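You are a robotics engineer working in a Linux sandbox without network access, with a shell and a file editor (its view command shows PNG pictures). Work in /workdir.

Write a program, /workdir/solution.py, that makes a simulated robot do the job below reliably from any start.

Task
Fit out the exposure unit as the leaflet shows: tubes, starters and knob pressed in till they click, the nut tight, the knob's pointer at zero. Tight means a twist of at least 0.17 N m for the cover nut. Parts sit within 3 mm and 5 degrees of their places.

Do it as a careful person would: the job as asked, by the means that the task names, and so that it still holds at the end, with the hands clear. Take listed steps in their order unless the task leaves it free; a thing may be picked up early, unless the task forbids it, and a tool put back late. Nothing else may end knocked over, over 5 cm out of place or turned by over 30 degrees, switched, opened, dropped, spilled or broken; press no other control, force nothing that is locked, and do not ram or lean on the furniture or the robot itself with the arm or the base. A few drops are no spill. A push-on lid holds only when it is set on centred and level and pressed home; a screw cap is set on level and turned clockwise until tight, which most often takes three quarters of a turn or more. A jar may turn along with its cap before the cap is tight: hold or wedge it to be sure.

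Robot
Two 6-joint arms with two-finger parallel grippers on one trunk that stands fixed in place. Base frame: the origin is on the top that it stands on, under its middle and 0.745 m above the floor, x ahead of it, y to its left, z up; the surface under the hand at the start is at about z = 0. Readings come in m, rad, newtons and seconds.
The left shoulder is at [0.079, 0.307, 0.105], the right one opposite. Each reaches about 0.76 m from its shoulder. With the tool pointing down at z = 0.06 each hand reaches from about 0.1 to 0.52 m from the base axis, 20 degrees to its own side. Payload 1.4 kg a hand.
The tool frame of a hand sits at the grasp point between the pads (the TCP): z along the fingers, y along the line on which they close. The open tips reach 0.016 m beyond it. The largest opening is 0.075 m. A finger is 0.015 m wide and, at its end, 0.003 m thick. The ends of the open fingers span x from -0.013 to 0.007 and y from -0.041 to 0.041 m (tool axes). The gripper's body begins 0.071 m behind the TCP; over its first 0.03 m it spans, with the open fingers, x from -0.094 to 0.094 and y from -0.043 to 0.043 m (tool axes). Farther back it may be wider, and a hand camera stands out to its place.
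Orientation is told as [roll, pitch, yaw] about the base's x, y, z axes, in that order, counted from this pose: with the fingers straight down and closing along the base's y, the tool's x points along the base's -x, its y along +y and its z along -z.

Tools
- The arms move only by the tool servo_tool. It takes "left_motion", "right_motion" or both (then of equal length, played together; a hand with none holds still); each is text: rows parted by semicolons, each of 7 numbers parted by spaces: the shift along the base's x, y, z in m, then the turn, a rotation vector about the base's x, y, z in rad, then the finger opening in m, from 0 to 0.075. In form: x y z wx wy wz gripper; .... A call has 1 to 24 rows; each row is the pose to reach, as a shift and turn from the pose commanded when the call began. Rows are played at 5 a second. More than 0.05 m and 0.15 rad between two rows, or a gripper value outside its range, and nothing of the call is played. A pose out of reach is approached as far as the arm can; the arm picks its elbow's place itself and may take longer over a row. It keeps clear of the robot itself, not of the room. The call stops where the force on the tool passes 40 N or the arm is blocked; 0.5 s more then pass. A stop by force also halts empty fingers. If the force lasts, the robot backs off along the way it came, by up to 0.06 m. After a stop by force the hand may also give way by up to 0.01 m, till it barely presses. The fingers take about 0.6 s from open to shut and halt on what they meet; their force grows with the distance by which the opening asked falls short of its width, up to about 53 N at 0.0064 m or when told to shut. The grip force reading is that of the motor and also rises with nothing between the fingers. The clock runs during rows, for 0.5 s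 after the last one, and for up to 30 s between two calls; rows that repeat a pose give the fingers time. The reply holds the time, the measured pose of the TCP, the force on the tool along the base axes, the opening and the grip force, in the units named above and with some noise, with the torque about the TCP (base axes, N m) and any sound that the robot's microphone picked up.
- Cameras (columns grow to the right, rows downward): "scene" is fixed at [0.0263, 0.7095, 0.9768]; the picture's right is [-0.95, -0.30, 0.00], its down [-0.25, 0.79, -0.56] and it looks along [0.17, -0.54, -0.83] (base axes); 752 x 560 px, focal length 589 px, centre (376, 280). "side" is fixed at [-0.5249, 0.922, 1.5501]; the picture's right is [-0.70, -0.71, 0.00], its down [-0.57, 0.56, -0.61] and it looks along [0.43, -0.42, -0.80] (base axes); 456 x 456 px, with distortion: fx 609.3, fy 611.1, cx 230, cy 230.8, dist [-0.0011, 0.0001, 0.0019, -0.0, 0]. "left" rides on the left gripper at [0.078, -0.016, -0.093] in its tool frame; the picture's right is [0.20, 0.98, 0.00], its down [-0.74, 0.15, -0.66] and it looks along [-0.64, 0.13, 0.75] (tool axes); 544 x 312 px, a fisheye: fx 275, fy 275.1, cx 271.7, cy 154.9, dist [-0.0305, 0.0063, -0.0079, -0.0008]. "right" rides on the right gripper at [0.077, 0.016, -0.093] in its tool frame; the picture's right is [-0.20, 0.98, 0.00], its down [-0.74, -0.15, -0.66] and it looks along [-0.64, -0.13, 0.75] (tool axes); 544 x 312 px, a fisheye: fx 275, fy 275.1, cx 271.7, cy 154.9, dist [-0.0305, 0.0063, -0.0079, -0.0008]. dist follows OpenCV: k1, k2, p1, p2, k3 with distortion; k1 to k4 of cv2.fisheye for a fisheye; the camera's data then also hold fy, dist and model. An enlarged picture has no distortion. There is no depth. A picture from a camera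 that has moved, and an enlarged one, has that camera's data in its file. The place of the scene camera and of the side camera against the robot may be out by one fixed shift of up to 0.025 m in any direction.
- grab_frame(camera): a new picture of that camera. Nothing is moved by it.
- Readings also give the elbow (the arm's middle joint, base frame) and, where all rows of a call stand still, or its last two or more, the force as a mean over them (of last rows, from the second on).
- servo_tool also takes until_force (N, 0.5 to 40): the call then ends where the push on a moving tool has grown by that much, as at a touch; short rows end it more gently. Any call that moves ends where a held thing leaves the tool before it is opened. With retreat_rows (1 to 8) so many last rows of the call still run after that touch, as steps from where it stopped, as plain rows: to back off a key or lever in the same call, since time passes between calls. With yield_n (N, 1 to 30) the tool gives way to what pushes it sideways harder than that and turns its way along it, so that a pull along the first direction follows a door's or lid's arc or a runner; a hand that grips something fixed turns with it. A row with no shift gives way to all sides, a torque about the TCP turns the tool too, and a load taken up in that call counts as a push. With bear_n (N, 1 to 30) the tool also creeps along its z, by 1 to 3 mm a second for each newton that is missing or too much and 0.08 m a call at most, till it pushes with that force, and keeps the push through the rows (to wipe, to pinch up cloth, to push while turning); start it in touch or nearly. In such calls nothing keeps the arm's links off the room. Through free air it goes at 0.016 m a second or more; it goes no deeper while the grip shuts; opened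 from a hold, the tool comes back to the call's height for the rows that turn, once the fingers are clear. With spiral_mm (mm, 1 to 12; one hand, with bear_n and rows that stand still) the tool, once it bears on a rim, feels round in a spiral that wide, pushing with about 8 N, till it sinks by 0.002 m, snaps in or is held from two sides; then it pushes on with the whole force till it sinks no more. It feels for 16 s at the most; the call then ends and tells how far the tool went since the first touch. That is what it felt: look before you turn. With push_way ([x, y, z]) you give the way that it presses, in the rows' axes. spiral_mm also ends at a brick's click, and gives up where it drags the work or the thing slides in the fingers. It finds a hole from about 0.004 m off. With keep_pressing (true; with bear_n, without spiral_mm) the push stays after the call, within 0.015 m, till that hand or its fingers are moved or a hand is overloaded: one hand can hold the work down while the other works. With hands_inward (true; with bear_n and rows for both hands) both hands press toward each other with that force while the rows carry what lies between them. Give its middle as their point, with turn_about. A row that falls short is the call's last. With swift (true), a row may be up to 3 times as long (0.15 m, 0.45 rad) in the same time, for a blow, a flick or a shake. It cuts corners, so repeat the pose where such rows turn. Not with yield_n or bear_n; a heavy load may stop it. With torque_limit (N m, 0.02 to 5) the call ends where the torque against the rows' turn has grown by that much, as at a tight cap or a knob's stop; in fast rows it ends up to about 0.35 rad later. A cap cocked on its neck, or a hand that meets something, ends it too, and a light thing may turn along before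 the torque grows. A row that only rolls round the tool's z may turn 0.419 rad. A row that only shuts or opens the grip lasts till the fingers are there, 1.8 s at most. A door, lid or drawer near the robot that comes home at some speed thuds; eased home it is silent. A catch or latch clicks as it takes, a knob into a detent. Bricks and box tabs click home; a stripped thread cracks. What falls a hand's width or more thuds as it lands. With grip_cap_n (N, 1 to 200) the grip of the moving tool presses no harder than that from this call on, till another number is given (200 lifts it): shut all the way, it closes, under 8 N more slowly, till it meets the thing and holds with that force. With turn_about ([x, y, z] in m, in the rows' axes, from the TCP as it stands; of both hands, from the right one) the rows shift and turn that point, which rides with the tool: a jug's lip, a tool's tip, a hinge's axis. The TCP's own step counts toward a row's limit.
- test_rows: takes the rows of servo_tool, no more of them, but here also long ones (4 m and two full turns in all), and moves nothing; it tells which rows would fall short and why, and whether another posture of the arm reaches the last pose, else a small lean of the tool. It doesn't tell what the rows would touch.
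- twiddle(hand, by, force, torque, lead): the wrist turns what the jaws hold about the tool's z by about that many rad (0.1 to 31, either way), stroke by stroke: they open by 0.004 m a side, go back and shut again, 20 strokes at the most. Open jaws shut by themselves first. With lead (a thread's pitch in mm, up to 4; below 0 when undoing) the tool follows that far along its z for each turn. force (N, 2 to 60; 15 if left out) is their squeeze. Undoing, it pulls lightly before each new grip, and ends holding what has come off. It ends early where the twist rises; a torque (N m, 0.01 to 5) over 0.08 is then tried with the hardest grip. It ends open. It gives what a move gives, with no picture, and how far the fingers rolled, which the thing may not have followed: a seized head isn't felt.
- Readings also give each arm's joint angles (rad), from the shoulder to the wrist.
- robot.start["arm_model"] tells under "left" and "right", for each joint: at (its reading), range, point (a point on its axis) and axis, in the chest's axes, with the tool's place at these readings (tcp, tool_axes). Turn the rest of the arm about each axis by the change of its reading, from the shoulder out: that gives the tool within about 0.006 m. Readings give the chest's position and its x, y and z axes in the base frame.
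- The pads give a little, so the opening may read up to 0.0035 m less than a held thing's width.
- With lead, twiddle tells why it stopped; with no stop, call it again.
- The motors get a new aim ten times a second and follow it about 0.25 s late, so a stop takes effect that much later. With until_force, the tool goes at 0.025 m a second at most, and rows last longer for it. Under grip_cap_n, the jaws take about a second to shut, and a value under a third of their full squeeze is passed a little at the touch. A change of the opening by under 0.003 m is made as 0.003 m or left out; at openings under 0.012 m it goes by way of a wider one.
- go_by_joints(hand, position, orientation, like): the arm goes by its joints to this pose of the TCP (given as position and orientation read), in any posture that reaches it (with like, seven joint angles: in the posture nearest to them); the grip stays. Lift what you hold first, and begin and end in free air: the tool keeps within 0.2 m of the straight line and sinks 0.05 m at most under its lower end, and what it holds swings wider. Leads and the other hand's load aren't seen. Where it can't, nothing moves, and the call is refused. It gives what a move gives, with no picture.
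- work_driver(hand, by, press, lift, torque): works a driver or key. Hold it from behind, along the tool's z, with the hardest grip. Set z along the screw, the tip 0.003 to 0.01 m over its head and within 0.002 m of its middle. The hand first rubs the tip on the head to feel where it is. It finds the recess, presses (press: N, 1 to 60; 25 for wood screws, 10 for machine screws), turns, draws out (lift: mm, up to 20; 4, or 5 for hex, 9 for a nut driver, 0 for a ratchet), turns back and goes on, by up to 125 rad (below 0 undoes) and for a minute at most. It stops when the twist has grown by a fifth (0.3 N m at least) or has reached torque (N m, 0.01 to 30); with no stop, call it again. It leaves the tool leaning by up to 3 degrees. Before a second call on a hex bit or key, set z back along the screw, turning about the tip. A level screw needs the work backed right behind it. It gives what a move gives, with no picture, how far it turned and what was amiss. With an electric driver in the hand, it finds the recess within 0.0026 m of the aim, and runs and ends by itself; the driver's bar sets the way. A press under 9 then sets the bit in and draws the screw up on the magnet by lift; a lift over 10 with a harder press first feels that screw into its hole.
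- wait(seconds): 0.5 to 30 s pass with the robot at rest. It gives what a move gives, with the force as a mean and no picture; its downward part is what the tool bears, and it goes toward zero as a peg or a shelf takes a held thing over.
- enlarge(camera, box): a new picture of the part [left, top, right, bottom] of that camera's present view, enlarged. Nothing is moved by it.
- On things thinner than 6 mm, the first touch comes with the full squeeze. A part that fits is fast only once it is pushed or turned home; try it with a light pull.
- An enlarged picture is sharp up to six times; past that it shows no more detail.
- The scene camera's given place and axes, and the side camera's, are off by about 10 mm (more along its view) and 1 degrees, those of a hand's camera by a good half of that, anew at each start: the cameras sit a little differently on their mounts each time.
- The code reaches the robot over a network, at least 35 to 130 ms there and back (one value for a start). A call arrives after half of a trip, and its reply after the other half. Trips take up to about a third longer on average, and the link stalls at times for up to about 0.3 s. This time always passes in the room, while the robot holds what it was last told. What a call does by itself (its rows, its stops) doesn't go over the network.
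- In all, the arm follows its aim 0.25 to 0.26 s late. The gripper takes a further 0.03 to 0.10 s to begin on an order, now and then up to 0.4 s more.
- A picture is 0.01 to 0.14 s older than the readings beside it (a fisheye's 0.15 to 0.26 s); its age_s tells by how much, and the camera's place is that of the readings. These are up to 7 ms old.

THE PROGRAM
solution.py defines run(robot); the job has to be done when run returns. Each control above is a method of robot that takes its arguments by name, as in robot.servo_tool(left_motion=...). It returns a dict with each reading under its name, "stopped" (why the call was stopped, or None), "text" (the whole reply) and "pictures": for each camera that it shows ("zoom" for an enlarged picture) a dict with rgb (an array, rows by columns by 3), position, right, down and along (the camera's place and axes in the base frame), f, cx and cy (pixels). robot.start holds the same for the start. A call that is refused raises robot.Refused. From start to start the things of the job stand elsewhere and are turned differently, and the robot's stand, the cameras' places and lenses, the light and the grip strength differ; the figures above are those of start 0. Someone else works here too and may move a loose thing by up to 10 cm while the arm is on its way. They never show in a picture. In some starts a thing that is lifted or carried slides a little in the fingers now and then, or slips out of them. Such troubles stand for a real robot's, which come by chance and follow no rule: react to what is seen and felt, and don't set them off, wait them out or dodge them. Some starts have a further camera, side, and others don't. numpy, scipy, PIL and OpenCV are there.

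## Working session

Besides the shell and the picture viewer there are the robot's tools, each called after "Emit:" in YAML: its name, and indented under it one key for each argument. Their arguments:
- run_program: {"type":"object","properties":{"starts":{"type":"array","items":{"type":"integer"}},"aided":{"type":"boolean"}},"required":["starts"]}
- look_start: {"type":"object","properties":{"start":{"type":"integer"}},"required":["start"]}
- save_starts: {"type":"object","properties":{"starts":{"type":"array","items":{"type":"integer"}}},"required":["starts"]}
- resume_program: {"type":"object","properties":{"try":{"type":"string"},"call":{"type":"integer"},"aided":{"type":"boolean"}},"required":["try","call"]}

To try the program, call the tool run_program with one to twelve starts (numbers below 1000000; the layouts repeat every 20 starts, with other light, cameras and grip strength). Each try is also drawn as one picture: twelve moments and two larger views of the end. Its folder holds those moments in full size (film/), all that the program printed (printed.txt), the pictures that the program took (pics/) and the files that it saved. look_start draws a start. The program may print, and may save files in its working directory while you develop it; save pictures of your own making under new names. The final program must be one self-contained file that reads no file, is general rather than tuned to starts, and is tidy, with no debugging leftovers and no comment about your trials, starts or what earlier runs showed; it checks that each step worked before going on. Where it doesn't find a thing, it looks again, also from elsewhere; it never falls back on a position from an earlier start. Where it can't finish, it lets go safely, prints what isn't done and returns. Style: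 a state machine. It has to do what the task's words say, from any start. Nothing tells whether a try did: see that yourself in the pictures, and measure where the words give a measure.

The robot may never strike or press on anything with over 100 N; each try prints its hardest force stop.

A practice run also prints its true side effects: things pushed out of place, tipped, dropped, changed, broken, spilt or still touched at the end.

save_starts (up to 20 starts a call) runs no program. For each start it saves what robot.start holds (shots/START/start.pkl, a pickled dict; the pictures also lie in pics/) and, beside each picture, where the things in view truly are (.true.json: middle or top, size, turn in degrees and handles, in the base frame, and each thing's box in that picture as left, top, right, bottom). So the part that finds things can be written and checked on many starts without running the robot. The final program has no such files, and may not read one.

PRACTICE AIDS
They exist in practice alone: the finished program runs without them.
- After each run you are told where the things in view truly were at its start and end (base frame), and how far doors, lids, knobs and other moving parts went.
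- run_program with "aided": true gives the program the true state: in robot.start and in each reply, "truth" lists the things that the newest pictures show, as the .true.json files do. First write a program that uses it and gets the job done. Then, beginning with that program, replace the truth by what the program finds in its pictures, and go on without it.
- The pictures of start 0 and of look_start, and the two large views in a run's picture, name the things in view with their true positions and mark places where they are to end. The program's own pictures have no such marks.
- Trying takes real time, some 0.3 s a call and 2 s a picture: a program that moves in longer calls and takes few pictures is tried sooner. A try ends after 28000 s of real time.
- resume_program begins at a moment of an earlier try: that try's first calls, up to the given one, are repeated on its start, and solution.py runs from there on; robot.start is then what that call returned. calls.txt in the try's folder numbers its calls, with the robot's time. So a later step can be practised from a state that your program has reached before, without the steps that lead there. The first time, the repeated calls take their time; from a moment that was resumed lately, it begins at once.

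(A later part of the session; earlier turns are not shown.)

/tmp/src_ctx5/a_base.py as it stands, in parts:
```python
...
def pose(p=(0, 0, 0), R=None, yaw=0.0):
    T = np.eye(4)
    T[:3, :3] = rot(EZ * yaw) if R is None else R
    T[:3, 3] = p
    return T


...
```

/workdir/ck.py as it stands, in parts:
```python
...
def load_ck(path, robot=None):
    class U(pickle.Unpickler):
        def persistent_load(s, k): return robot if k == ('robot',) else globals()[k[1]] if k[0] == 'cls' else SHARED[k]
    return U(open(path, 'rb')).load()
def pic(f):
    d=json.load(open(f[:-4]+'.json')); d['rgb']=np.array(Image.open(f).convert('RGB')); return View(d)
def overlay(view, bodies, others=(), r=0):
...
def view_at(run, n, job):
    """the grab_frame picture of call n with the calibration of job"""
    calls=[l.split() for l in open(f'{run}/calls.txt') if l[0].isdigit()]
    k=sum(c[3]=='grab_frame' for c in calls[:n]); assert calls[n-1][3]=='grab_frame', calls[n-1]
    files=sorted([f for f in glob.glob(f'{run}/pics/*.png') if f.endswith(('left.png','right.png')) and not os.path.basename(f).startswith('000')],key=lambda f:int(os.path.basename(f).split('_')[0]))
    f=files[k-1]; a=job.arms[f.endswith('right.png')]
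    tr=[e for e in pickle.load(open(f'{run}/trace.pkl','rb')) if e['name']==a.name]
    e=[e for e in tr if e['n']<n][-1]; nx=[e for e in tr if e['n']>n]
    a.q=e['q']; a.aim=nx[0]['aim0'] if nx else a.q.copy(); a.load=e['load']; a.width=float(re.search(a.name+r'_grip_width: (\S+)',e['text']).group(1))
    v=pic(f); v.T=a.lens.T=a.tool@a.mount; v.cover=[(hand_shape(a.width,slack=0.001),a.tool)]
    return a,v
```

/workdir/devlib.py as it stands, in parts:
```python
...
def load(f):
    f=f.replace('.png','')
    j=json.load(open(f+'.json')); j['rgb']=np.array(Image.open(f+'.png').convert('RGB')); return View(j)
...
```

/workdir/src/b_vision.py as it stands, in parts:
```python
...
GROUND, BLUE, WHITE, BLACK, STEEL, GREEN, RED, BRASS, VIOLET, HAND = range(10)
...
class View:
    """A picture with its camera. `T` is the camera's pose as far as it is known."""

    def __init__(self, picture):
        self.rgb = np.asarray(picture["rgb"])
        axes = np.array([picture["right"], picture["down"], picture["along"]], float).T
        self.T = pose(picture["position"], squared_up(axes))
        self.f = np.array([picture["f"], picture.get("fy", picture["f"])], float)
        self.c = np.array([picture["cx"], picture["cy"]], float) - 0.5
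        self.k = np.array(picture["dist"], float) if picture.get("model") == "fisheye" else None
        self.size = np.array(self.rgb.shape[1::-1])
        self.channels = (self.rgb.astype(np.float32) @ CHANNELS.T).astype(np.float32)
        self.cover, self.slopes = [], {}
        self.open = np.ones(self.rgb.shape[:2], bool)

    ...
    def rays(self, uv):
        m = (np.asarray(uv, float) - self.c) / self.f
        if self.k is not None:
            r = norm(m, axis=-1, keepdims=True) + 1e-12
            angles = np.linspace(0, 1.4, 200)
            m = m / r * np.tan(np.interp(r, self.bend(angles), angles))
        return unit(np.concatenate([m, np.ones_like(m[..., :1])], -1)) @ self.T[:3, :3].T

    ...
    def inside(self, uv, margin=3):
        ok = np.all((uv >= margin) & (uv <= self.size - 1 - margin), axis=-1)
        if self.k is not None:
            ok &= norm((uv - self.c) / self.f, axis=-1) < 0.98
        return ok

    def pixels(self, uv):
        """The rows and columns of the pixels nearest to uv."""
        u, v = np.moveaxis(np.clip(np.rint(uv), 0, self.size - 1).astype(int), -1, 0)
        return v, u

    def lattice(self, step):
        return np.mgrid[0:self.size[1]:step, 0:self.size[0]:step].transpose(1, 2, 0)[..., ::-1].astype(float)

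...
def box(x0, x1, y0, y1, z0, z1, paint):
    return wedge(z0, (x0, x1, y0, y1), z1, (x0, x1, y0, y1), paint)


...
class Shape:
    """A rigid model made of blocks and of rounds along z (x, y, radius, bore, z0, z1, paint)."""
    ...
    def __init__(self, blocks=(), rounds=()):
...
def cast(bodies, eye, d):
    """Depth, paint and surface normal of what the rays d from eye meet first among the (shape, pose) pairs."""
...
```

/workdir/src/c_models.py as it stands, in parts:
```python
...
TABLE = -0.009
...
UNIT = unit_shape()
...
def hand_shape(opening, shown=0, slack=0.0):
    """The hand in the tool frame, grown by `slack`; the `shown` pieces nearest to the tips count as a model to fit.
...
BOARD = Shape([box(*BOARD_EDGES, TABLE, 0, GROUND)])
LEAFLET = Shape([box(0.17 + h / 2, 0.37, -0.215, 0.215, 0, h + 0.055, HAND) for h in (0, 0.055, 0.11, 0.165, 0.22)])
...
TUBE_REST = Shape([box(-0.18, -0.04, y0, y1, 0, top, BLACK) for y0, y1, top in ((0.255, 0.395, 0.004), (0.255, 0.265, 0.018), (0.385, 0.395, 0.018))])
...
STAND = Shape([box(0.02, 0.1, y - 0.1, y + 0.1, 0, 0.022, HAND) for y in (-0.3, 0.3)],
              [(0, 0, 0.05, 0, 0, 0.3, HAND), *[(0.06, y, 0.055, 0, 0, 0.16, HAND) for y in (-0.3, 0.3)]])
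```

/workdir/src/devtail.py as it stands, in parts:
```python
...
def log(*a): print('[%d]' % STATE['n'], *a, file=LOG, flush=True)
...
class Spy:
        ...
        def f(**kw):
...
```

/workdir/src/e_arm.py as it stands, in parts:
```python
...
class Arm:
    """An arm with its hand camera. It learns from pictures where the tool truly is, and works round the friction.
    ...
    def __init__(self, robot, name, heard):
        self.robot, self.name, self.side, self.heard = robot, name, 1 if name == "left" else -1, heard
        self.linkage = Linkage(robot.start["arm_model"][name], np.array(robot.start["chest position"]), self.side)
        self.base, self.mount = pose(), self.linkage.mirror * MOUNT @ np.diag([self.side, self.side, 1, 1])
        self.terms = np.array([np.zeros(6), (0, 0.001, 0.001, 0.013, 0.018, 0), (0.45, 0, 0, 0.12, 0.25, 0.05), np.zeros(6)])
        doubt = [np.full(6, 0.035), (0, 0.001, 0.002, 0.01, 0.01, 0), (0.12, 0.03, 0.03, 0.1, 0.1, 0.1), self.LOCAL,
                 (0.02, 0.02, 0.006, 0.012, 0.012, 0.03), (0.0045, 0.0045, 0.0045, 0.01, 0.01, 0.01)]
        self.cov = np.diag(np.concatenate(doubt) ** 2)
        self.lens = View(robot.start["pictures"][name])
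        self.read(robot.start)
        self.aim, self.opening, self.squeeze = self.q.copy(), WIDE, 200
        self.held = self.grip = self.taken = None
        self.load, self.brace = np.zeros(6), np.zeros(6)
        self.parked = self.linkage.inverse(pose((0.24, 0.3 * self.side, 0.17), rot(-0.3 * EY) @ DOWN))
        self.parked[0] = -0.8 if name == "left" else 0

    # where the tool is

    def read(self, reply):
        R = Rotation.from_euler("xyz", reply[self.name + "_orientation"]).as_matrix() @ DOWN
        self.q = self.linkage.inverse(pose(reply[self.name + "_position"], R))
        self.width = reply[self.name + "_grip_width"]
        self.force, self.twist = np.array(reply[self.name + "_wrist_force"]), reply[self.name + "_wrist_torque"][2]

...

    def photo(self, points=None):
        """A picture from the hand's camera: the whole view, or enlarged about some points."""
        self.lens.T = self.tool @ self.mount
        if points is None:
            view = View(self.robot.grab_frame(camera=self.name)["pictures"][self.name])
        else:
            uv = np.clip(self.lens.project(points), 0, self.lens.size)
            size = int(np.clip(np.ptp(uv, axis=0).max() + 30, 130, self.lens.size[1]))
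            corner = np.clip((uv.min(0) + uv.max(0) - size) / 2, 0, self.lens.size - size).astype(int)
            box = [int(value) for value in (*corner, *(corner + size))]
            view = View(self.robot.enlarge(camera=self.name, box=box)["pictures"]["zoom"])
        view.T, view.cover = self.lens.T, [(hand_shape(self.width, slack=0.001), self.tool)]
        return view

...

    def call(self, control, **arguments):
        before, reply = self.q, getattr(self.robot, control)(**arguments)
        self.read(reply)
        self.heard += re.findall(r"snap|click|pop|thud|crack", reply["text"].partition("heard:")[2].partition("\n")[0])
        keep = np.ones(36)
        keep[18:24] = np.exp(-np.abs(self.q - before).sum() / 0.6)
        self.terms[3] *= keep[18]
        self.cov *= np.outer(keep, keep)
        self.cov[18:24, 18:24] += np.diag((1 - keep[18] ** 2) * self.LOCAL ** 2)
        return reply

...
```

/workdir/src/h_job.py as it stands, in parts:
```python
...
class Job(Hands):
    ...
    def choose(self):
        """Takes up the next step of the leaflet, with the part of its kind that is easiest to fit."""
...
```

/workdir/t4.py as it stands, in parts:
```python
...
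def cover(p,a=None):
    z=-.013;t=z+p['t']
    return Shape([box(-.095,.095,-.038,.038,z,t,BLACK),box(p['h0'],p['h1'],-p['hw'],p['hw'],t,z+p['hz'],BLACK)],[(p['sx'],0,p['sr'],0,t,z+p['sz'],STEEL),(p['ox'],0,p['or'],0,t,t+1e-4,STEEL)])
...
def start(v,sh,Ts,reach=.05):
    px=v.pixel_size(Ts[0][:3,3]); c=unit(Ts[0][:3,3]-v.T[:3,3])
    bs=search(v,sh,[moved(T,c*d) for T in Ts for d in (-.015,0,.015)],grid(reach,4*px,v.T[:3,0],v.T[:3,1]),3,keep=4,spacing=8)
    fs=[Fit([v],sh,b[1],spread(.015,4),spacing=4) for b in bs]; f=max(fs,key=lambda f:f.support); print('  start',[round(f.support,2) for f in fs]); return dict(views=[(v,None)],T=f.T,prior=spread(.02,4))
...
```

View /tmp/m.png

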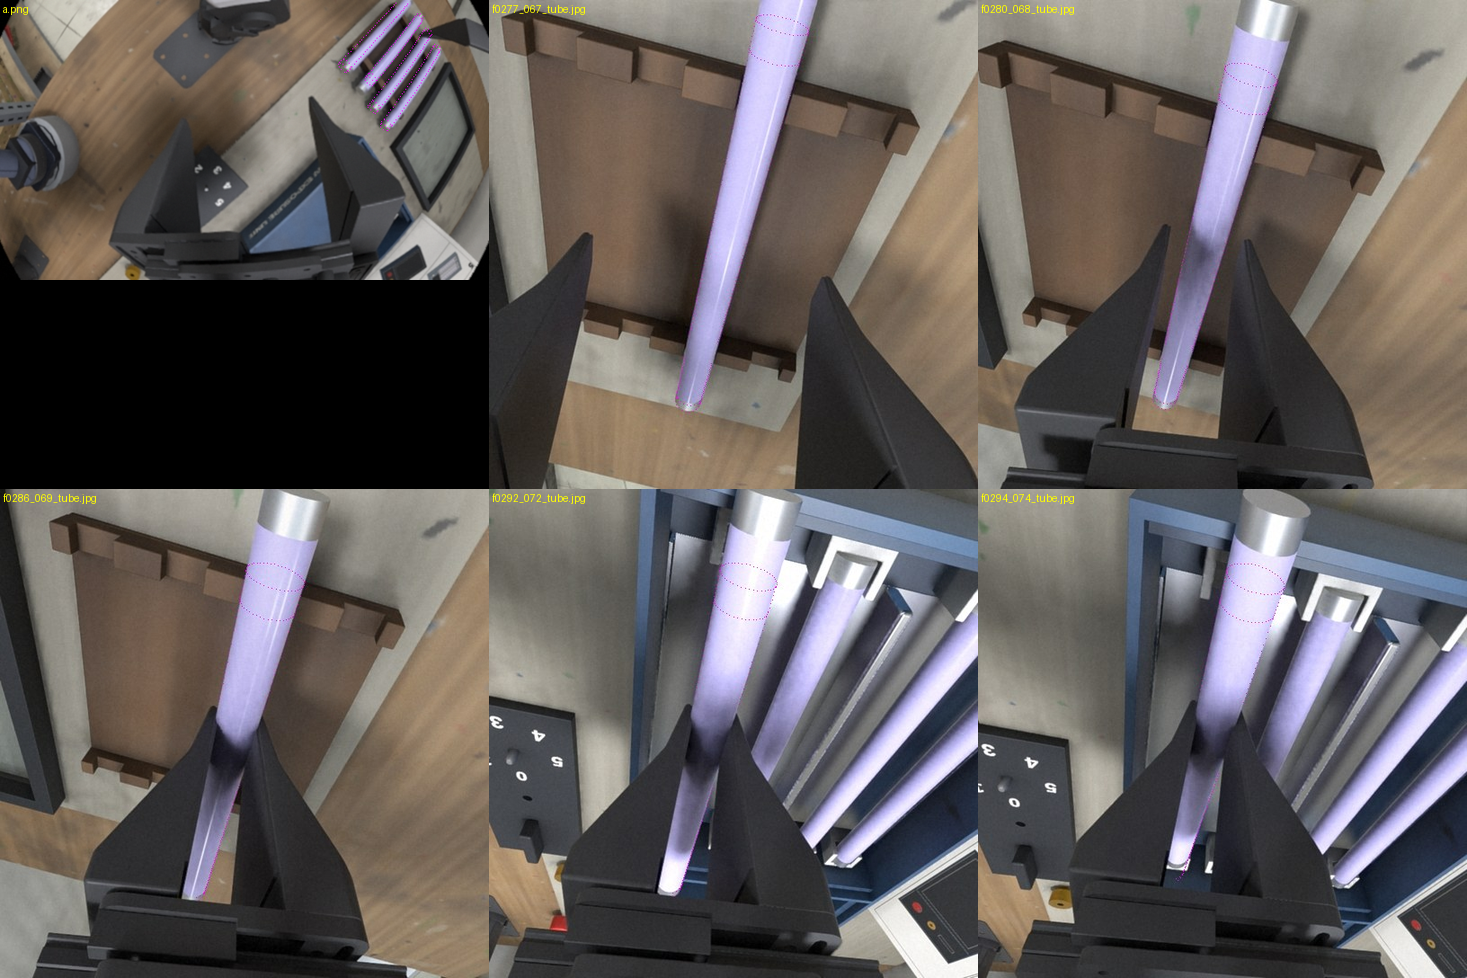

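```bash
cd /workdir; grep -n "STATE fetch.*tube" runs/013_start19/log.txt | head -2 | cut -c1-200; awk -F'[][]' '$2>=138 && $2<=156' runs/013_start19/log.txt | cut -c1-200 | grep -v " fit "; echo; grep -h -A7 "STATE press" runs/013_start{4,6,7,12}/log.txt | grep "PUSH\|heard" | cut -c1-100 | head -70
```

```text
97:[124] STATE fetch t 377 cpu 112 tube left cost 0.3 (-166.0 320.9 19.1) -> (-29.0 41.0 27.7) grip (8.9 0.0 1.3) z [ 0.148  -0.1392 -0.9791]
152:[215] STATE fetch t 631 cpu 162 tube left cost 0.6 (-129.1 328.1 19.2) -> (-29.0 41.0 27.7) grip (9.0 0.0 0.0) z [ 0.1494  0.     -0.9888]
[138]   fingers left (0, 200) width 0.0144 60.0 moved (0.3 -0.3 -0.1)(0.0 -0.1 -0.1)
[139]   slide left (0.0 0.0 40.0)(0.0 0.0 0.0) left (-0.6 3.3 1.3)(0.8 -0.3 0.1) F [ 0.5 -0.5 -2.2]
[140]   HOLD (-135.4 278.0 30.0)(-0.7 -0.0 -0.1) grip (-1.2 0.0 -1.0)(0.2 0.4 0.0) truth-est (-0.6 2.0 -0.7) yaw -90.0 tilt 3
[140] STATE seat t 407 cpu 115
[146]   HOLD (3.2 0.2 41.0)(-0.3 -0.0 0.1) grip (-1.6 -0.0 -1.0)(0.1 0.7 -0.0) truth-est (-0.2 -3.2 -0.7) yaw 90.0 tilt 21
[147]   slide left (-3.2 4.4 -21.5)(2.8 0.0 -0.1) left (-1.0 0.7 1.1)(0.1 -0.3 0.2) F [ 0.1 -0.1  1.6]
[148]   HOLD (0.7 4.5 18.4)(2.6 -0.0 -0.2) grip (-1.8 -0.0 -1.0)(0.0 0.5 -0.0) truth-est (0.3 -3.5 -1.1) yaw 90.0 tilt 21
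[149]   TEXT servo_tool {} None ['heard: snap']
[150]   GROPE (-0.3 2.4 1.6)(0.6 -0.0 0.3) F [-0.9 -1.4  9.6]
[150] STATE press t 433 cpu 117
[151]   PUSH 12 (0.6 3.6 2.6)(0.8 0.0 0.3) F [-3.2 -0.1 19.7]
[152]   PUSH 0 (-0.1 3.0 1.4)(0.5 -0.0 0.3) F [-1.5 -1.3  9.2]
[152] STATE release t 437 cpu 117
[154]   TEXT servo_tool {} None ['heard: pop']
[154]   fingers left (0.0264,) width 0.0264 0.0 moved (0.0 0.1 0.0)(0.0 -0.0 0.0)
[155] TROUBLE Trouble('the tube has come out of its catch')
[155] STATE recover t 442 cpu 117

[204]   TEXT servo_tool {} None ['heard: snap']
[204]   PUSH 12 (0.9 -0.2 1.1)(0.2 -0.0 0.0) F [ 0.1 -3.4 17.9]
[205]   PUSH 18 (-1.2 0.8 -1.8)(0.4 0.0 0.1) F [-1.5 -3.4 23.7]
[206]   PUSH 0 (-0.1 -0.0 0.5)(0.1 -0.0 -0.0) F [-1.3 -2.1  7.9]
[235]   TEXT servo_tool {} None ['heard: snap']
[235]   PUSH 12 (0.7 -0.8 1.5)(0.3 -0.0 -0.2) F [-1.1  0.  12.1]
[236]   PUSH 18 (0.6 -0.5 1.9)(0.4 0.0 -0.2) F [ 0.  -0.6 17.6]
[237]   PUSH 0 (-0.2 -0.8 0.9)(-0.0 0.0 -0.2) F [-0.1 -0.7  1.2]
[265]   TEXT servo_tool {} None ['heard: snap']
[265]   PUSH 12 (0.5 -1.3 1.0)(-0.1 -0.0 0.0) F [ 0.3 -0.6 18.2]
[266]   PUSH 18 (0.7 -1.4 1.4)(-0.2 -0.0 0.0) F [-1.  -0.4 23.5]
[267]   PUSH 0 (0.3 -0.7 0.5)(-0.1 -0.0 0.1) F [-1.7 -0.8  6.2]
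[308]   PUSH 12 (0.7 -0.7 1.4)(-0.4 0.0 0.1) F [ 0.2 -1.5 18.1]
[309]   PUSH 0 (-0.0 0.0 0.5)(-0.3 -0.0 0.1) F [-1.  -0.9  7. ]
[360]   TEXT servo_tool {} None ['heard: snap']
[360]   PUSH 12 (0.9 1.6 -1.7)(0.2 -0.4 -0.0) F [-0.9  1.4 15.3]
[361]   PUSH 18 (0.7 1.3 -2.1)(0.0 -0.3 0.0) F [-1.5  0.7 20.6]
[362]   PUSH 0 (1.1 0.1 -1.3)(-0.0 -0.3 -0.0) F [-1.6  1.   5.1]
[418]   PUSH 12 (1.5 0.8 -0.6)(0.3 -0.7 -0.0) F [ 0.8  0.1 12.5]
[419]   TEXT servo_tool {} None ['heard: snap']
[419]   PUSH 18 (-0.2 0.1 -2.4)(0.2 -0.5 -0.0) F [ 1.2  0.5 16.5]
[420]   PUSH 23 (-1.5 -0.6 -4.8)(-0.0 -0.2 0.0) F [ 1.4  0.1 21.5]
[421]   PUSH 0 (1.1 0.1 -0.3)(0.4 -0.7 0.0) F [1.3 0.4 0.2]
[467]   TEXT servo_tool {} None ['heard: snap']
[467]   PUSH 12 (-1.1 -0.0 -1.6)(-0.3 0.3 -0.0) F [ 0.7 -1.3 17.2]
[468]   PUSH 18 (-1.0 0.3 -2.4)(-0.3 0.3 -0.0) F [ 1.2 -1.3 23.3]
[469]   PUSH 0 (-0.1 0.0 -0.4)(-0.1 0.2 -0.0) F [ 1.  -0.7  4.2]
[518]   PUSH 12 (-0.0 0.8 -0.9)(0.1 0.3 0.0) F [-1.5 -3.5 12.5]
[519]   TEXT servo_tool {} None ['heard: snap']
[519]   PUSH 18 (-0.8 1.0 -2.7)(0.0 0.5 0.0) F [-1.7 -2.4 17.6]
[520]   PUSH 23 (-2.7 -0.1 -5.5)(-0.6 1.0 -0.0) F [-1.4 -0.7 24.1]
[521]   PUSH 0 (-0.5 0.4 0.2)(-0.1 0.5 -0.0) F [0.  0.6 4.6]
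[783]   PUSH 12 (-0.5 -0.8 -0.5)(0.0 -0.2 0.2) F [ 0.1  0.6 15.1]
[784]   TEXT servo_tool {} None ['heard: snap']
[784]   PUSH 18 (-0.2 -1.4 -2.3)(0.2 0.1 -0.0) F [-0.4 -0.5 18.6]
[785]   PUSH 23 (-1.4 -2.2 -4.4)(-0.0 0.4 0.0) F [-0.8 -0.8 23.8]
[786]   PUSH 0 (0.0 -1.4 0.5)(0.4 0.1 -0.0) F [-0.4  0.9  2.6]
[209]   TEXT servo_tool {} None ['heard: snap']
[209]   PUSH 12 (1.0 0.8 0.2)(0.3 -0.0 0.0) F [-2.4 -1.  18.7]
[210]   PUSH 18 (-0.2 0.9 -1.2)(0.5 0.0 -0.0) F [-2.1 -1.3 21.1]
[211]   PUSH 0 (-0.1 0.5 0.6)(0.2 0.0 -0.1) F [-3.3 -1.6  7.2]
[241]   TEXT servo_tool {} None ['heard: snap']
[241]   PUSH 12 (1.3 0.8 0.4)(0.2 0.0 0.1) F [-1.8 -3.2 19.7]
[242]   PUSH 18 (-1.0 1.5 -3.3)(0.2 -0.0 0.2) F [-0.4 -1.6 21.9]
[243]   PUSH 0 (0.1 0.6 0.3)(-0.0 0.0 0.1) F [-2.1 -1.6 10.3]
[278]   TEXT servo_tool {} None ['heard: snap']
[278]   PUSH 12 (0.3 -0.7 0.2)(-0.3 0.0 0.0) F [ 0.8  2.  17.5]
[279]   PUSH 18 (-0.4 -1.3 -0.6)(-0.4 0.0 -0.0) F [-0.2  1.9 23.6]
[280]   PUSH 0 (-0.0 -0.7 0.8)(-0.1 0.0 -0.1) F [-1.3  1.4  6.3]
[308]   PUSH 12 (0.3 1.1 0.1)(0.6 -0.0 -0.4) F [ 0.3 -0.4 17.3]
[309]   TEXT servo_tool {} None ['heard: snap']
[309]   PUSH 18 (-0.3 1.5 0.1)(0.5 0.0 -0.3) F [-0.1 -1.9 23.2]
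[310]   PUSH 23 (-3.2 1.7 -2.0)(0.6 0.0 -0.4) F [ 0.4 -1.8 26.3]
[311]   PUSH 0 (0.4 1.4 0.3)(0.6 -0.0 -0.3) F [ 0.4 -2.4  7.3]
[366]   PUSH 12 (1.5 -1.3 1.2)(-0.5 -0.9 -0.0) F [ 2.8 -1.5 11.4]
[367]   TEXT servo_tool {} None ['heard: snap']
[367]   PUSH 18 (0.7 -1.8 0.1)(-0.5 -0.9 0.0) F [ 2.2 -0.9 17.1]
[368]   PUSH 23 (-0.7 -0.9 -1.6)(-0.3 -0.7 -0.0) F [ 2.  -0.9 20.4]
[369]   PUSH 0 (-0.0 -0.2 -0.1)(-0.2 -0.8 0.0) F [ 1.5 -1.   0.5]
[419]   PUSH 12 (0.1 1.0 0.2)(0.1 -0.9 0.0) F [ 0.5  2.2 15. ]
[420]   TEXT servo_tool {} None ['heard: snap']
[420]   PUSH 18 (-0.4 0.3 -1.3)(-0.1 -0.9 -0.0) F [-0.6  1.8 19.4]
[421]   PUSH 23 (-1.4 -1.4 -3.6)(-0.5 -0.7 -0.0) F [ 0.6  2.7 23.5]
[422]   PUSH 0 (0.7 0.0 0.0)(0.2 -0.7 0.0) F [1.1 1.3 1.9]
[470]   PUSH 12 (0.5 -2.1 2.0)(-0.9 -0.5 0.0) F [ 1.7 -1.4 11.5]
[471]   TEXT servo_tool {} None ['heard: snap']
[471]   PUSH 18 (-0.4 -2.5 1.0)(-1.1 -0.6 0.0) F [ 0.9 -1.  16.7]
[472]   PUSH 23 (-1.6 -2.1 -1.7)(-0.9 -0.3 0.0) F [ 1.6 -2.4 20.9]
[473]   PUSH 0 (-1.0 -0.0 0.6)(-0.5 -0.6 -0.0) F [1.4 0.5 0.4]
[545]   TEXT servo_tool {} None ['heard: snap']
```

```bash
cd /workdir; grep "STROKE\|PULL\|left the tool\|TROUBLE" runs/013_start12/log.txt | cut -c1-160 | head -40;  grep -h "STROKE\|PULL" runs/013_start{4,6,7}/log.txt | awk '{print $3,$4,$(NF-1),$NF}' | tr '\n' ';'
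```

```text
[557]   STROKE False 31 [-0.01, 0.04, 0.05, -0.04]
[563]   STROKE False 31 [0.05, -0.04, 0.04, -0.03]
[569]   STROKE False 31 [0.04, -0.03, 0.08, -0.05]
[575]   STROKE False 31 [0.08, -0.05, 0.04, -0.03]
[581]   STROKE False 31 [0.04, -0.03, 0.04, -0.04]
[587]   STROKE False 31 [0.04, -0.04, 0.03, -0.02]
[593]   STROKE False 31 [0.03, -0.02, 0.06, -0.01]
[599]   STROKE False 31 [0.06, -0.01, 0.05, -0.07]
[605]   STROKE False 31 [0.05, -0.07, 0.04, -0.03]
[611]   STROKE False 31 [0.04, -0.03, 0.08, -0.05]
[617]   STROKE False 31 [0.08, -0.05, 0.05, -0.02]
[623]   STROKE False 31 [0.05, -0.02, 0.04, -0.02]
[629]   STROKE False 31 [0.04, -0.02, 0.04, -0.04]
[635]   STROKE False 31 [0.04, -0.04, 0.05, -0.03]
[641]   STROKE False 31 [0.05, -0.03, 0.13, -0.02]
[647]   STROKE False 31 [0.13, -0.02, 0.13, -0.04]
[649]   TEXT servo_tool {} stopped in row 24 (right hand): the held thing left the tool; the commanded pose is now the measured one ['stopped in row 24 (right h
[649] TROUBLE Trouble('the right arm was stopped: stopped in row 24 (right hand): the held thing left the tool; the commanded pose is now the measured one')
[711] TROUBLE Trouble('no nut was found')
[762] TROUBLE Trouble('no nut was found')
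[812] TROUBLE Trouble('no nut was found')
[864] TROUBLE Trouble('no nut was found')
[916] TROUBLE Trouble('no nut was found')
[972] TROUBLE Trouble('no nut was found')
[1025] TROUBLE Trouble('no nut was found')
[1078] TROUBLE Trouble('no nut was found')
[1135] TROUBLE Trouble('no nut was found')
False 25 0.03, -0.06];False 25 0.03, -0.04];False 25 0.06, 0.0];False 25 0.08, -0.06];False 25 0.07, -0.04];False 25 0.05, -0.05];False 25 0.04, -0.06];False 25 0.04, 0.0];False 25 0.05, -0.03];False 25 0.03, -0.03];False 25 0.04, -0.07];False 25 0.07, -0.03];False 25 0.06, -0.04];False 25 0.07, -0.04];False 25 0.06, -0.06];False 25 0.07, -0.08];False 25 0.05, -0.03];False 25 0.03, -0.07];True 25 0.16, -0.03];True [0.06, 0.41, 0.47];False 31 0.11, -0.01];False 31 0.02, -0.04];False 31 0.06, -0.03];False 31 0.06, -0.05];False 31 0.08, -0.03];False 31 0.05, -0.04];False 31 0.06, -0.03];False 31 0.06, -0.03];False 31 0.08, -0.06];False 31 0.06, -0.06];False 31 0.06, -0.04];False 31 0.07, -0.03];False 31 0.07, -0.03];False 31 0.06, -0.04];False 31 0.11, 0.0];False 31 0.15, -0.04];True 31 0.19, -0.04];True [0.07, 0.42, 0.56];False 31 0.06, -0.05];False 31 0.07, -0.04];False 31 0.06, -0.03];False 31 0.04, -0.02];False 31 0.04, -0.04];False 31 0.02, -0.06];False 31 0.05, -0.01];False 31 0.04, -0.02];False 31 0.04, -0.04];False 31 0.07, -0.06];False 31 0.07, -0.06];False 31 0.08, -0.05];False 31 0.06, 0.03];False 31 0.01, 0.03];True 31 0.26, -0.04];True [0.08, 0.36, 0.48];
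```

```bash
cd /workdir; cp -r src /tmp/src_ctx7; python3 - <<'E'
import re
def sub(f,a,b,n=1):
    s=open(f).read(); assert s.count(a)>=1,(f,a); open(f,'w').write(s.replace(a,b) if n==0 else s.replace(a,b,n))
sub('src/b_vision.py','''    def __init__(self, picture):
        self.rgb = np.asarray(picture["rgb"])
''','''    def __init__(self, picture, gains=1.0):
        self.rgb = np.minimum(np.asarray(picture["rgb"]) * gains + 0.5, 255).astype(np.uint8)
''')
sub('src/e_arm.py','''        self.parked[0] = -0.8 if name == "left" else 0
''','''        self.parked[0] = -0.8 if name == "left" else 0
        self.gains = self.white_balance()
''')
sub('src/e_arm.py','''    def photo(self, points=None):''','''    def white_balance(self):
        """The colour gains that make the fingers look grey."""
        self.lens.T = self.tool @ self.mount
        uv = self.lens.lattice(3).reshape(-1, 2)
        depth = cast([(hand_shape(self.width), self.tool)], self.lens.T[:3, 3], self.lens.rays(uv))[0]
        colours = self.lens.rgb[self.lens.pixels(uv[np.isfinite(depth)])]
        grey = colours[colours.sum(1) <= np.percentile(colours.sum(1), 70)].mean(0) + 1
        return grey.mean() / grey

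    def photo(self, points=None):''')
sub('src/e_arm.py','''            view = View(self.robot.grab_frame(camera=self.name)["pictures"][self.name])
''','''            reply = self.robot.grab_frame(camera=self.name)
''')
sub('src/e_arm.py','''            view = View(self.robot.enlarge(camera=self.name, box=box)["pictures"]["zoom"])
''','''            reply = self.robot.enlarge(camera=self.name, box=box)
        self.listen(reply)
        view = View(reply["pictures"][self.name if points is None else "zoom"], self.gains)
''')
sub('src/e_arm.py','''    def call(self, control, **arguments):''','''    def listen(self, reply):
        self.heard += re.findall(r"snap|click|pop|thud|crack", reply["text"].partition("heard:")[2].partition("\\n")[0])

    def call(self, control, **arguments):''')
sub('src/e_arm.py','''        self.heard += re.findall(r"snap|click|pop|thud|crack", reply["text"].partition("heard:")[2].partition("\\n")[0])
        keep''','''        self.listen(reply)
        keep''')
sub('ck.py','''def pic(f):
    d=json.load(open(f[:-4]+'.json')); d['rgb']=np.array(Image.open(f).convert('RGB')); return View(d)''','''def pic(f,g=1.0):
    d=json.load(open(f[:-4]+'.json')); d['rgb']=np.array(Image.open(f).convert('RGB')); return View(d,g)
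class _R: pass
def gains_of(run,name,memo={}):
    if (run,name) not in memo:
        r=_R(); r.start=pickle.load(open('/workdir/shots/%d/start.pkl'%int(run.split('start')[-1]),'rb')); memo[run,name]=Arm(r,name,[]).gains
    return memo[run,name]
def frames(run,last=10**9):
    return [k+1 for k,l in enumerate([l.split() for l in open(f'{run}/calls.txt') if l[0].isdigit()]) if l[3]=='grab_frame' and k<last]''')
sub('ck.py','v=pic(f); v.T','v=pic(f,a.gains if hasattr(a,"gains") else gains_of(run,a.name)); v.T')
E
cat > /tmp/v.py <<'E'
exec(open('/workdir/ck.py').read())
for s in (4,5,6,7,12,19):
    run=f'/workdir/runs/013_start{s}'; ck=sorted(glob.glob(run+'/ck_*choose.pkl'))[0]; last=int(ck.split('ck_')[1][:4])
    job,_,_=load_ck(ck); acc={}
    for n in frames(run,last)[7:]:
        a,v=view_at(run,n,job); uv=v.lattice(3).reshape(-1,2); uv=uv[v.inside(uv,8)]
        eye=v.T[:3,3]; rays=v.rays(uv)
        bodies=[(p.kind.name,p.kind.shape,p.T) for p in job.parts]+[('unit',UNIT,pose()),('board',BOARD,pose()),('table',Shape([box(-.36,.37,-.65,.62,-.02,TABLE,GROUND)]),pose()),('x',TUBE_REST,pose()),('x',LEAFLET,pose()),('x',STAND,a.base),('x',*v.cover[0])]
        res=[cast([(sh,T)],eye,rays) for _,sh,T in bodies]; D=np.array([r[0] for r in res]); k=D.argmin(0)
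        L=np.log(cv2.GaussianBlur(v.rgb,(0,0),.7)+8.0); g85=np.percentile(L[...,1],85); px=L[v.pixels(uv)]
        for i,(nm,_,_) in enumerate(bodies):
            for p in np.unique(res[i][1]):
                m=(k==i)&(D[i]<0.45)&(res[i][1]==p)
                if nm!='x' and m.any(): acc.setdefault((nm,int(p)),[]).append(np.c_[px[m,0]-px[m,1],px[m,2]-px[m,1],np.exp(px[m,1]-g85)])
    print(s, gains_of(run,'left'),gains_of(run,'right'))
    for key in [('reflector',STEEL),('board',0),('table',0),('timer cover',BLACK),('pane',BLACK),('starter',WHITE),('starter',GREEN),('tube',VIOLET),('nut',BRASS),('unit',BLUE)]:
        if key in acc:
            X=np.vstack(acc[key]); q=np.percentile(X,(15,50,85),axis=0)
            print('   %-12s %d r %5.2f %5.2f %5.2f  b %5.2f %5.2f %5.2f  l %4.2f %4.2f %4.2f'%(key[0],key[1],*q.T.ravel()))
E
python3 /tmp/v.py
```

```text
4 [0.9979 1.003  0.9992] [0.9691 1.0017 1.0311]
   reflector    4 r -0.04 -0.03 -0.02  b  0.00  0.01  0.06  l 0.70 0.89 1.49
   board        0 r -0.04  0.01  0.02  b -0.07 -0.04 -0.02  l 0.73 0.93 1.06
   table        0 r  0.14  0.16  0.17  b -0.23 -0.20 -0.17  l 0.61 0.74 0.84
   timer cover  3 r -0.05 -0.04 -0.02  b  0.03  0.06  0.09  l 0.36 0.48 0.65
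   pane         3 r -0.04 -0.03  0.00  b -0.02  0.04  0.06  l 0.28 0.46 0.58
   starter      2 r -0.03 -0.02  0.00  b -0.04  0.00  0.02  l 0.89 1.35 1.57
   starter      5 r -0.70 -0.45 -0.11  b -0.43 -0.26 -0.08  l 0.70 0.95 1.15
   tube         8 r  0.01  0.02  0.05  b  0.14  0.24  0.26  l 0.70 1.11 1.31
   nut          7 r  0.12  0.20  0.24  b -0.95 -0.81 -0.36  l 0.52 0.69 0.85
   unit         1 r -0.26 -0.18 -0.10  b  0.14  0.21  0.27  l 0.35 0.64 0.83
5 [0.9563 0.9824 1.0679] [0.9203 0.9812 1.1182]
   reflector    4 r -0.05 -0.02  0.01  b -0.04  0.02  0.07  l 0.59 0.89 1.27
   board        0 r -0.02  0.02  0.03  b -0.08 -0.06 -0.02  l 0.63 0.87 1.03
   table        0 r  0.12  0.16  0.18  b -0.24 -0.20 -0.15  l 0.53 0.68 0.81
   pane         3 r -0.04 -0.02  0.02  b -0.06  0.02  0.05  l 0.23 0.34 0.46
   starter      2 r -0.06 -0.02  0.00  b -0.05  0.01  0.04  l 0.83 1.21 1.59
   starter      5 r -0.67 -0.31 -0.06  b -0.44 -0.21 -0.02  l 0.70 0.98 1.34
   tube         8 r  0.02  0.03  0.04  b  0.22  0.26  0.28  l 0.81 1.10 1.25
   nut          7 r  0.18  0.24  0.30  b -1.15 -0.87 -0.43  l 0.40 0.58 0.91
   unit         1 r -0.25 -0.17 -0.10  b  0.14  0.21  0.27  l 0.27 0.49 0.65
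6 [1.0542 0.9718 0.9781] [1.0674 1.0019 0.939 ]
   reflector    4 r -0.02 -0.01  0.02  b -0.05 -0.01  0.04  l 0.71 0.91 1.57
   board        0 r  0.02  0.04  0.05  b -0.10 -0.08 -0.05  l 0.68 0.91 1.07
   table        0 r  0.15  0.18  0.20  b -0.25 -0.22 -0.18  l 0.57 0.69 0.82
   timer cover  3 r -0.03 -0.02  0.00  b  0.02  0.05  0.07  l 0.35 0.51 0.62
   pane         3 r -0.03 -0.01  0.00  b -0.04  0.01  0.03  l 0.25 0.43 0.60
   starter      2 r -0.01  0.01  0.03  b -0.09 -0.03 -0.01  l 0.78 1.23 1.52
   starter      5 r -0.67 -0.31 -0.02  b -0.45 -0.23 -0.07  l 0.72 0.94 1.27
   tube         8 r  0.05  0.06  0.07  b  0.16  0.22  0.24  l 0.77 1.13 1.29
   nut          7 r  0.16  0.23  0.26  b -0.97 -0.83 -0.50  l 0.48 0.73 1.12
   unit         1 r -0.25 -0.17 -0.10  b  0.13  0.20  0.26  l 0.30 0.54 0.73
7 [0.9659 0.993  1.0442] [0.9289 0.9929 1.0913]
   reflector    4 r -0.05 -0.03 -0.02  b  0.02  0.05  0.07  l 0.72 0.86 1.59
   board        0 r -0.02  0.00  0.01  b -0.07 -0.04 -0.02  l 0.73 0.96 1.09
   table        0 r  0.13  0.15  0.17  b -0.22 -0.19 -0.16  l 0.56 0.69 0.77
   timer cover  3 r -0.06 -0.05 -0.03  b  0.04  0.07  0.09  l 0.49 0.57 0.67
   pane         3 r -0.05 -0.04 -0.01  b -0.03  0.03  0.05  l 0.27 0.44 0.59
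   starter      2 r -0.07 -0.03 -0.01  b -0.05  0.00  0.04  l 0.88 1.29 1.59
   starter      5 r -0.48 -0.10 -0.03  b -0.32 -0.05  0.02  l 0.84 1.12 1.55
   tube         8 r  0.00  0.01  0.03  b  0.17  0.25  0.28  l 0.73 1.07 1.23
   nut          7 r  0.17  0.21  0.22  b -0.95 -0.79 -0.49  l 0.60 0.77 0.81
   unit         1 r -0.25 -0.17 -0.11  b  0.13  0.20  0.27  l 0.32 0.63 0.81
12 [0.9349 0.9929 1.0831] [0.9444 0.9881 1.0763]
   reflector    4 r -0.04 -0.02 -0.01  b -0.01  0.01  0.06  l 0.69 0.86 1.39
   board        0 r  0.00  0.01  0.02  b -0.07 -0.05 -0.03  l 0.66 0.88 1.02
   table        0 r  0.13  0.15  0.17  b -0.22 -0.19 -0.15  l 0.48 0.65 0.76
   timer cover  3 r -0.05 -0.03 -0.02  b  0.02  0.06  0.08  l 0.35 0.47 0.62
   pane         3 r -0.05 -0.03  0.00  b -0.05  0.03  0.06  l 0.22 0.38 0.51
   starter      2 r -0.04 -0.02  0.00  b -0.06  0.00  0.03  l 0.75 1.18 1.58
   starter      5 r -0.58 -0.22 -0.04  b -0.40 -0.17 -0.04  l 0.63 0.93 1.24
   tube         8 r  0.00  0.01  0.03  b  0.22  0.27  0.29  l 0.71 1.01 1.18
   nut          7 r  0.14  0.20  0.23  b -1.00 -0.81 -0.41  l 0.56 0.73 1.01
   unit         1 r -0.26 -0.19 -0.12  b  0.16  0.23  0.27  l 0.29 0.52 0.66
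19 [0.9699 0.9935 1.0391] [0.9375 0.9773 1.0988]
   reflector    4 r -0.04 -0.03  0.01  b -0.03  0.02  0.07  l 0.66 0.79 1.61
   board        0 r -0.01  0.03  0.04  b -0.09 -0.08 -0.03  l 0.73 0.94 1.05
   table        0 r  0.14  0.17  0.19  b -0.25 -0.21 -0.17  l 0.57 0.69 0.77
   timer cover  3 r -0.05 -0.03  0.00  b  0.00  0.03  0.07  l 0.28 0.41 0.60
   pane         3 r -0.03 -0.02  0.02  b -0.06  0.00  0.03  l 0.26 0.41 0.52
   starter      2 r -0.05 -0.02  0.01  b -0.08 -0.01  0.04  l 0.78 1.36 1.62
   starter      5 r -0.65 -0.28 -0.07  b -0.43 -0.22 -0.09  l 0.60 0.89 1.18
   tube         8 r  0.03  0.04  0.05  b  0.20  0.24  0.26  l 0.80 1.09 1.26
   nut          7 r  0.18  0.25  0.31  b -1.22 -0.92 -0.48  l 0.37 0.51 0.78
   unit         1 r -0.24 -0.15 -0.09  b  0.12  0.18  0.26  l 0.35 0.62 0.78
```

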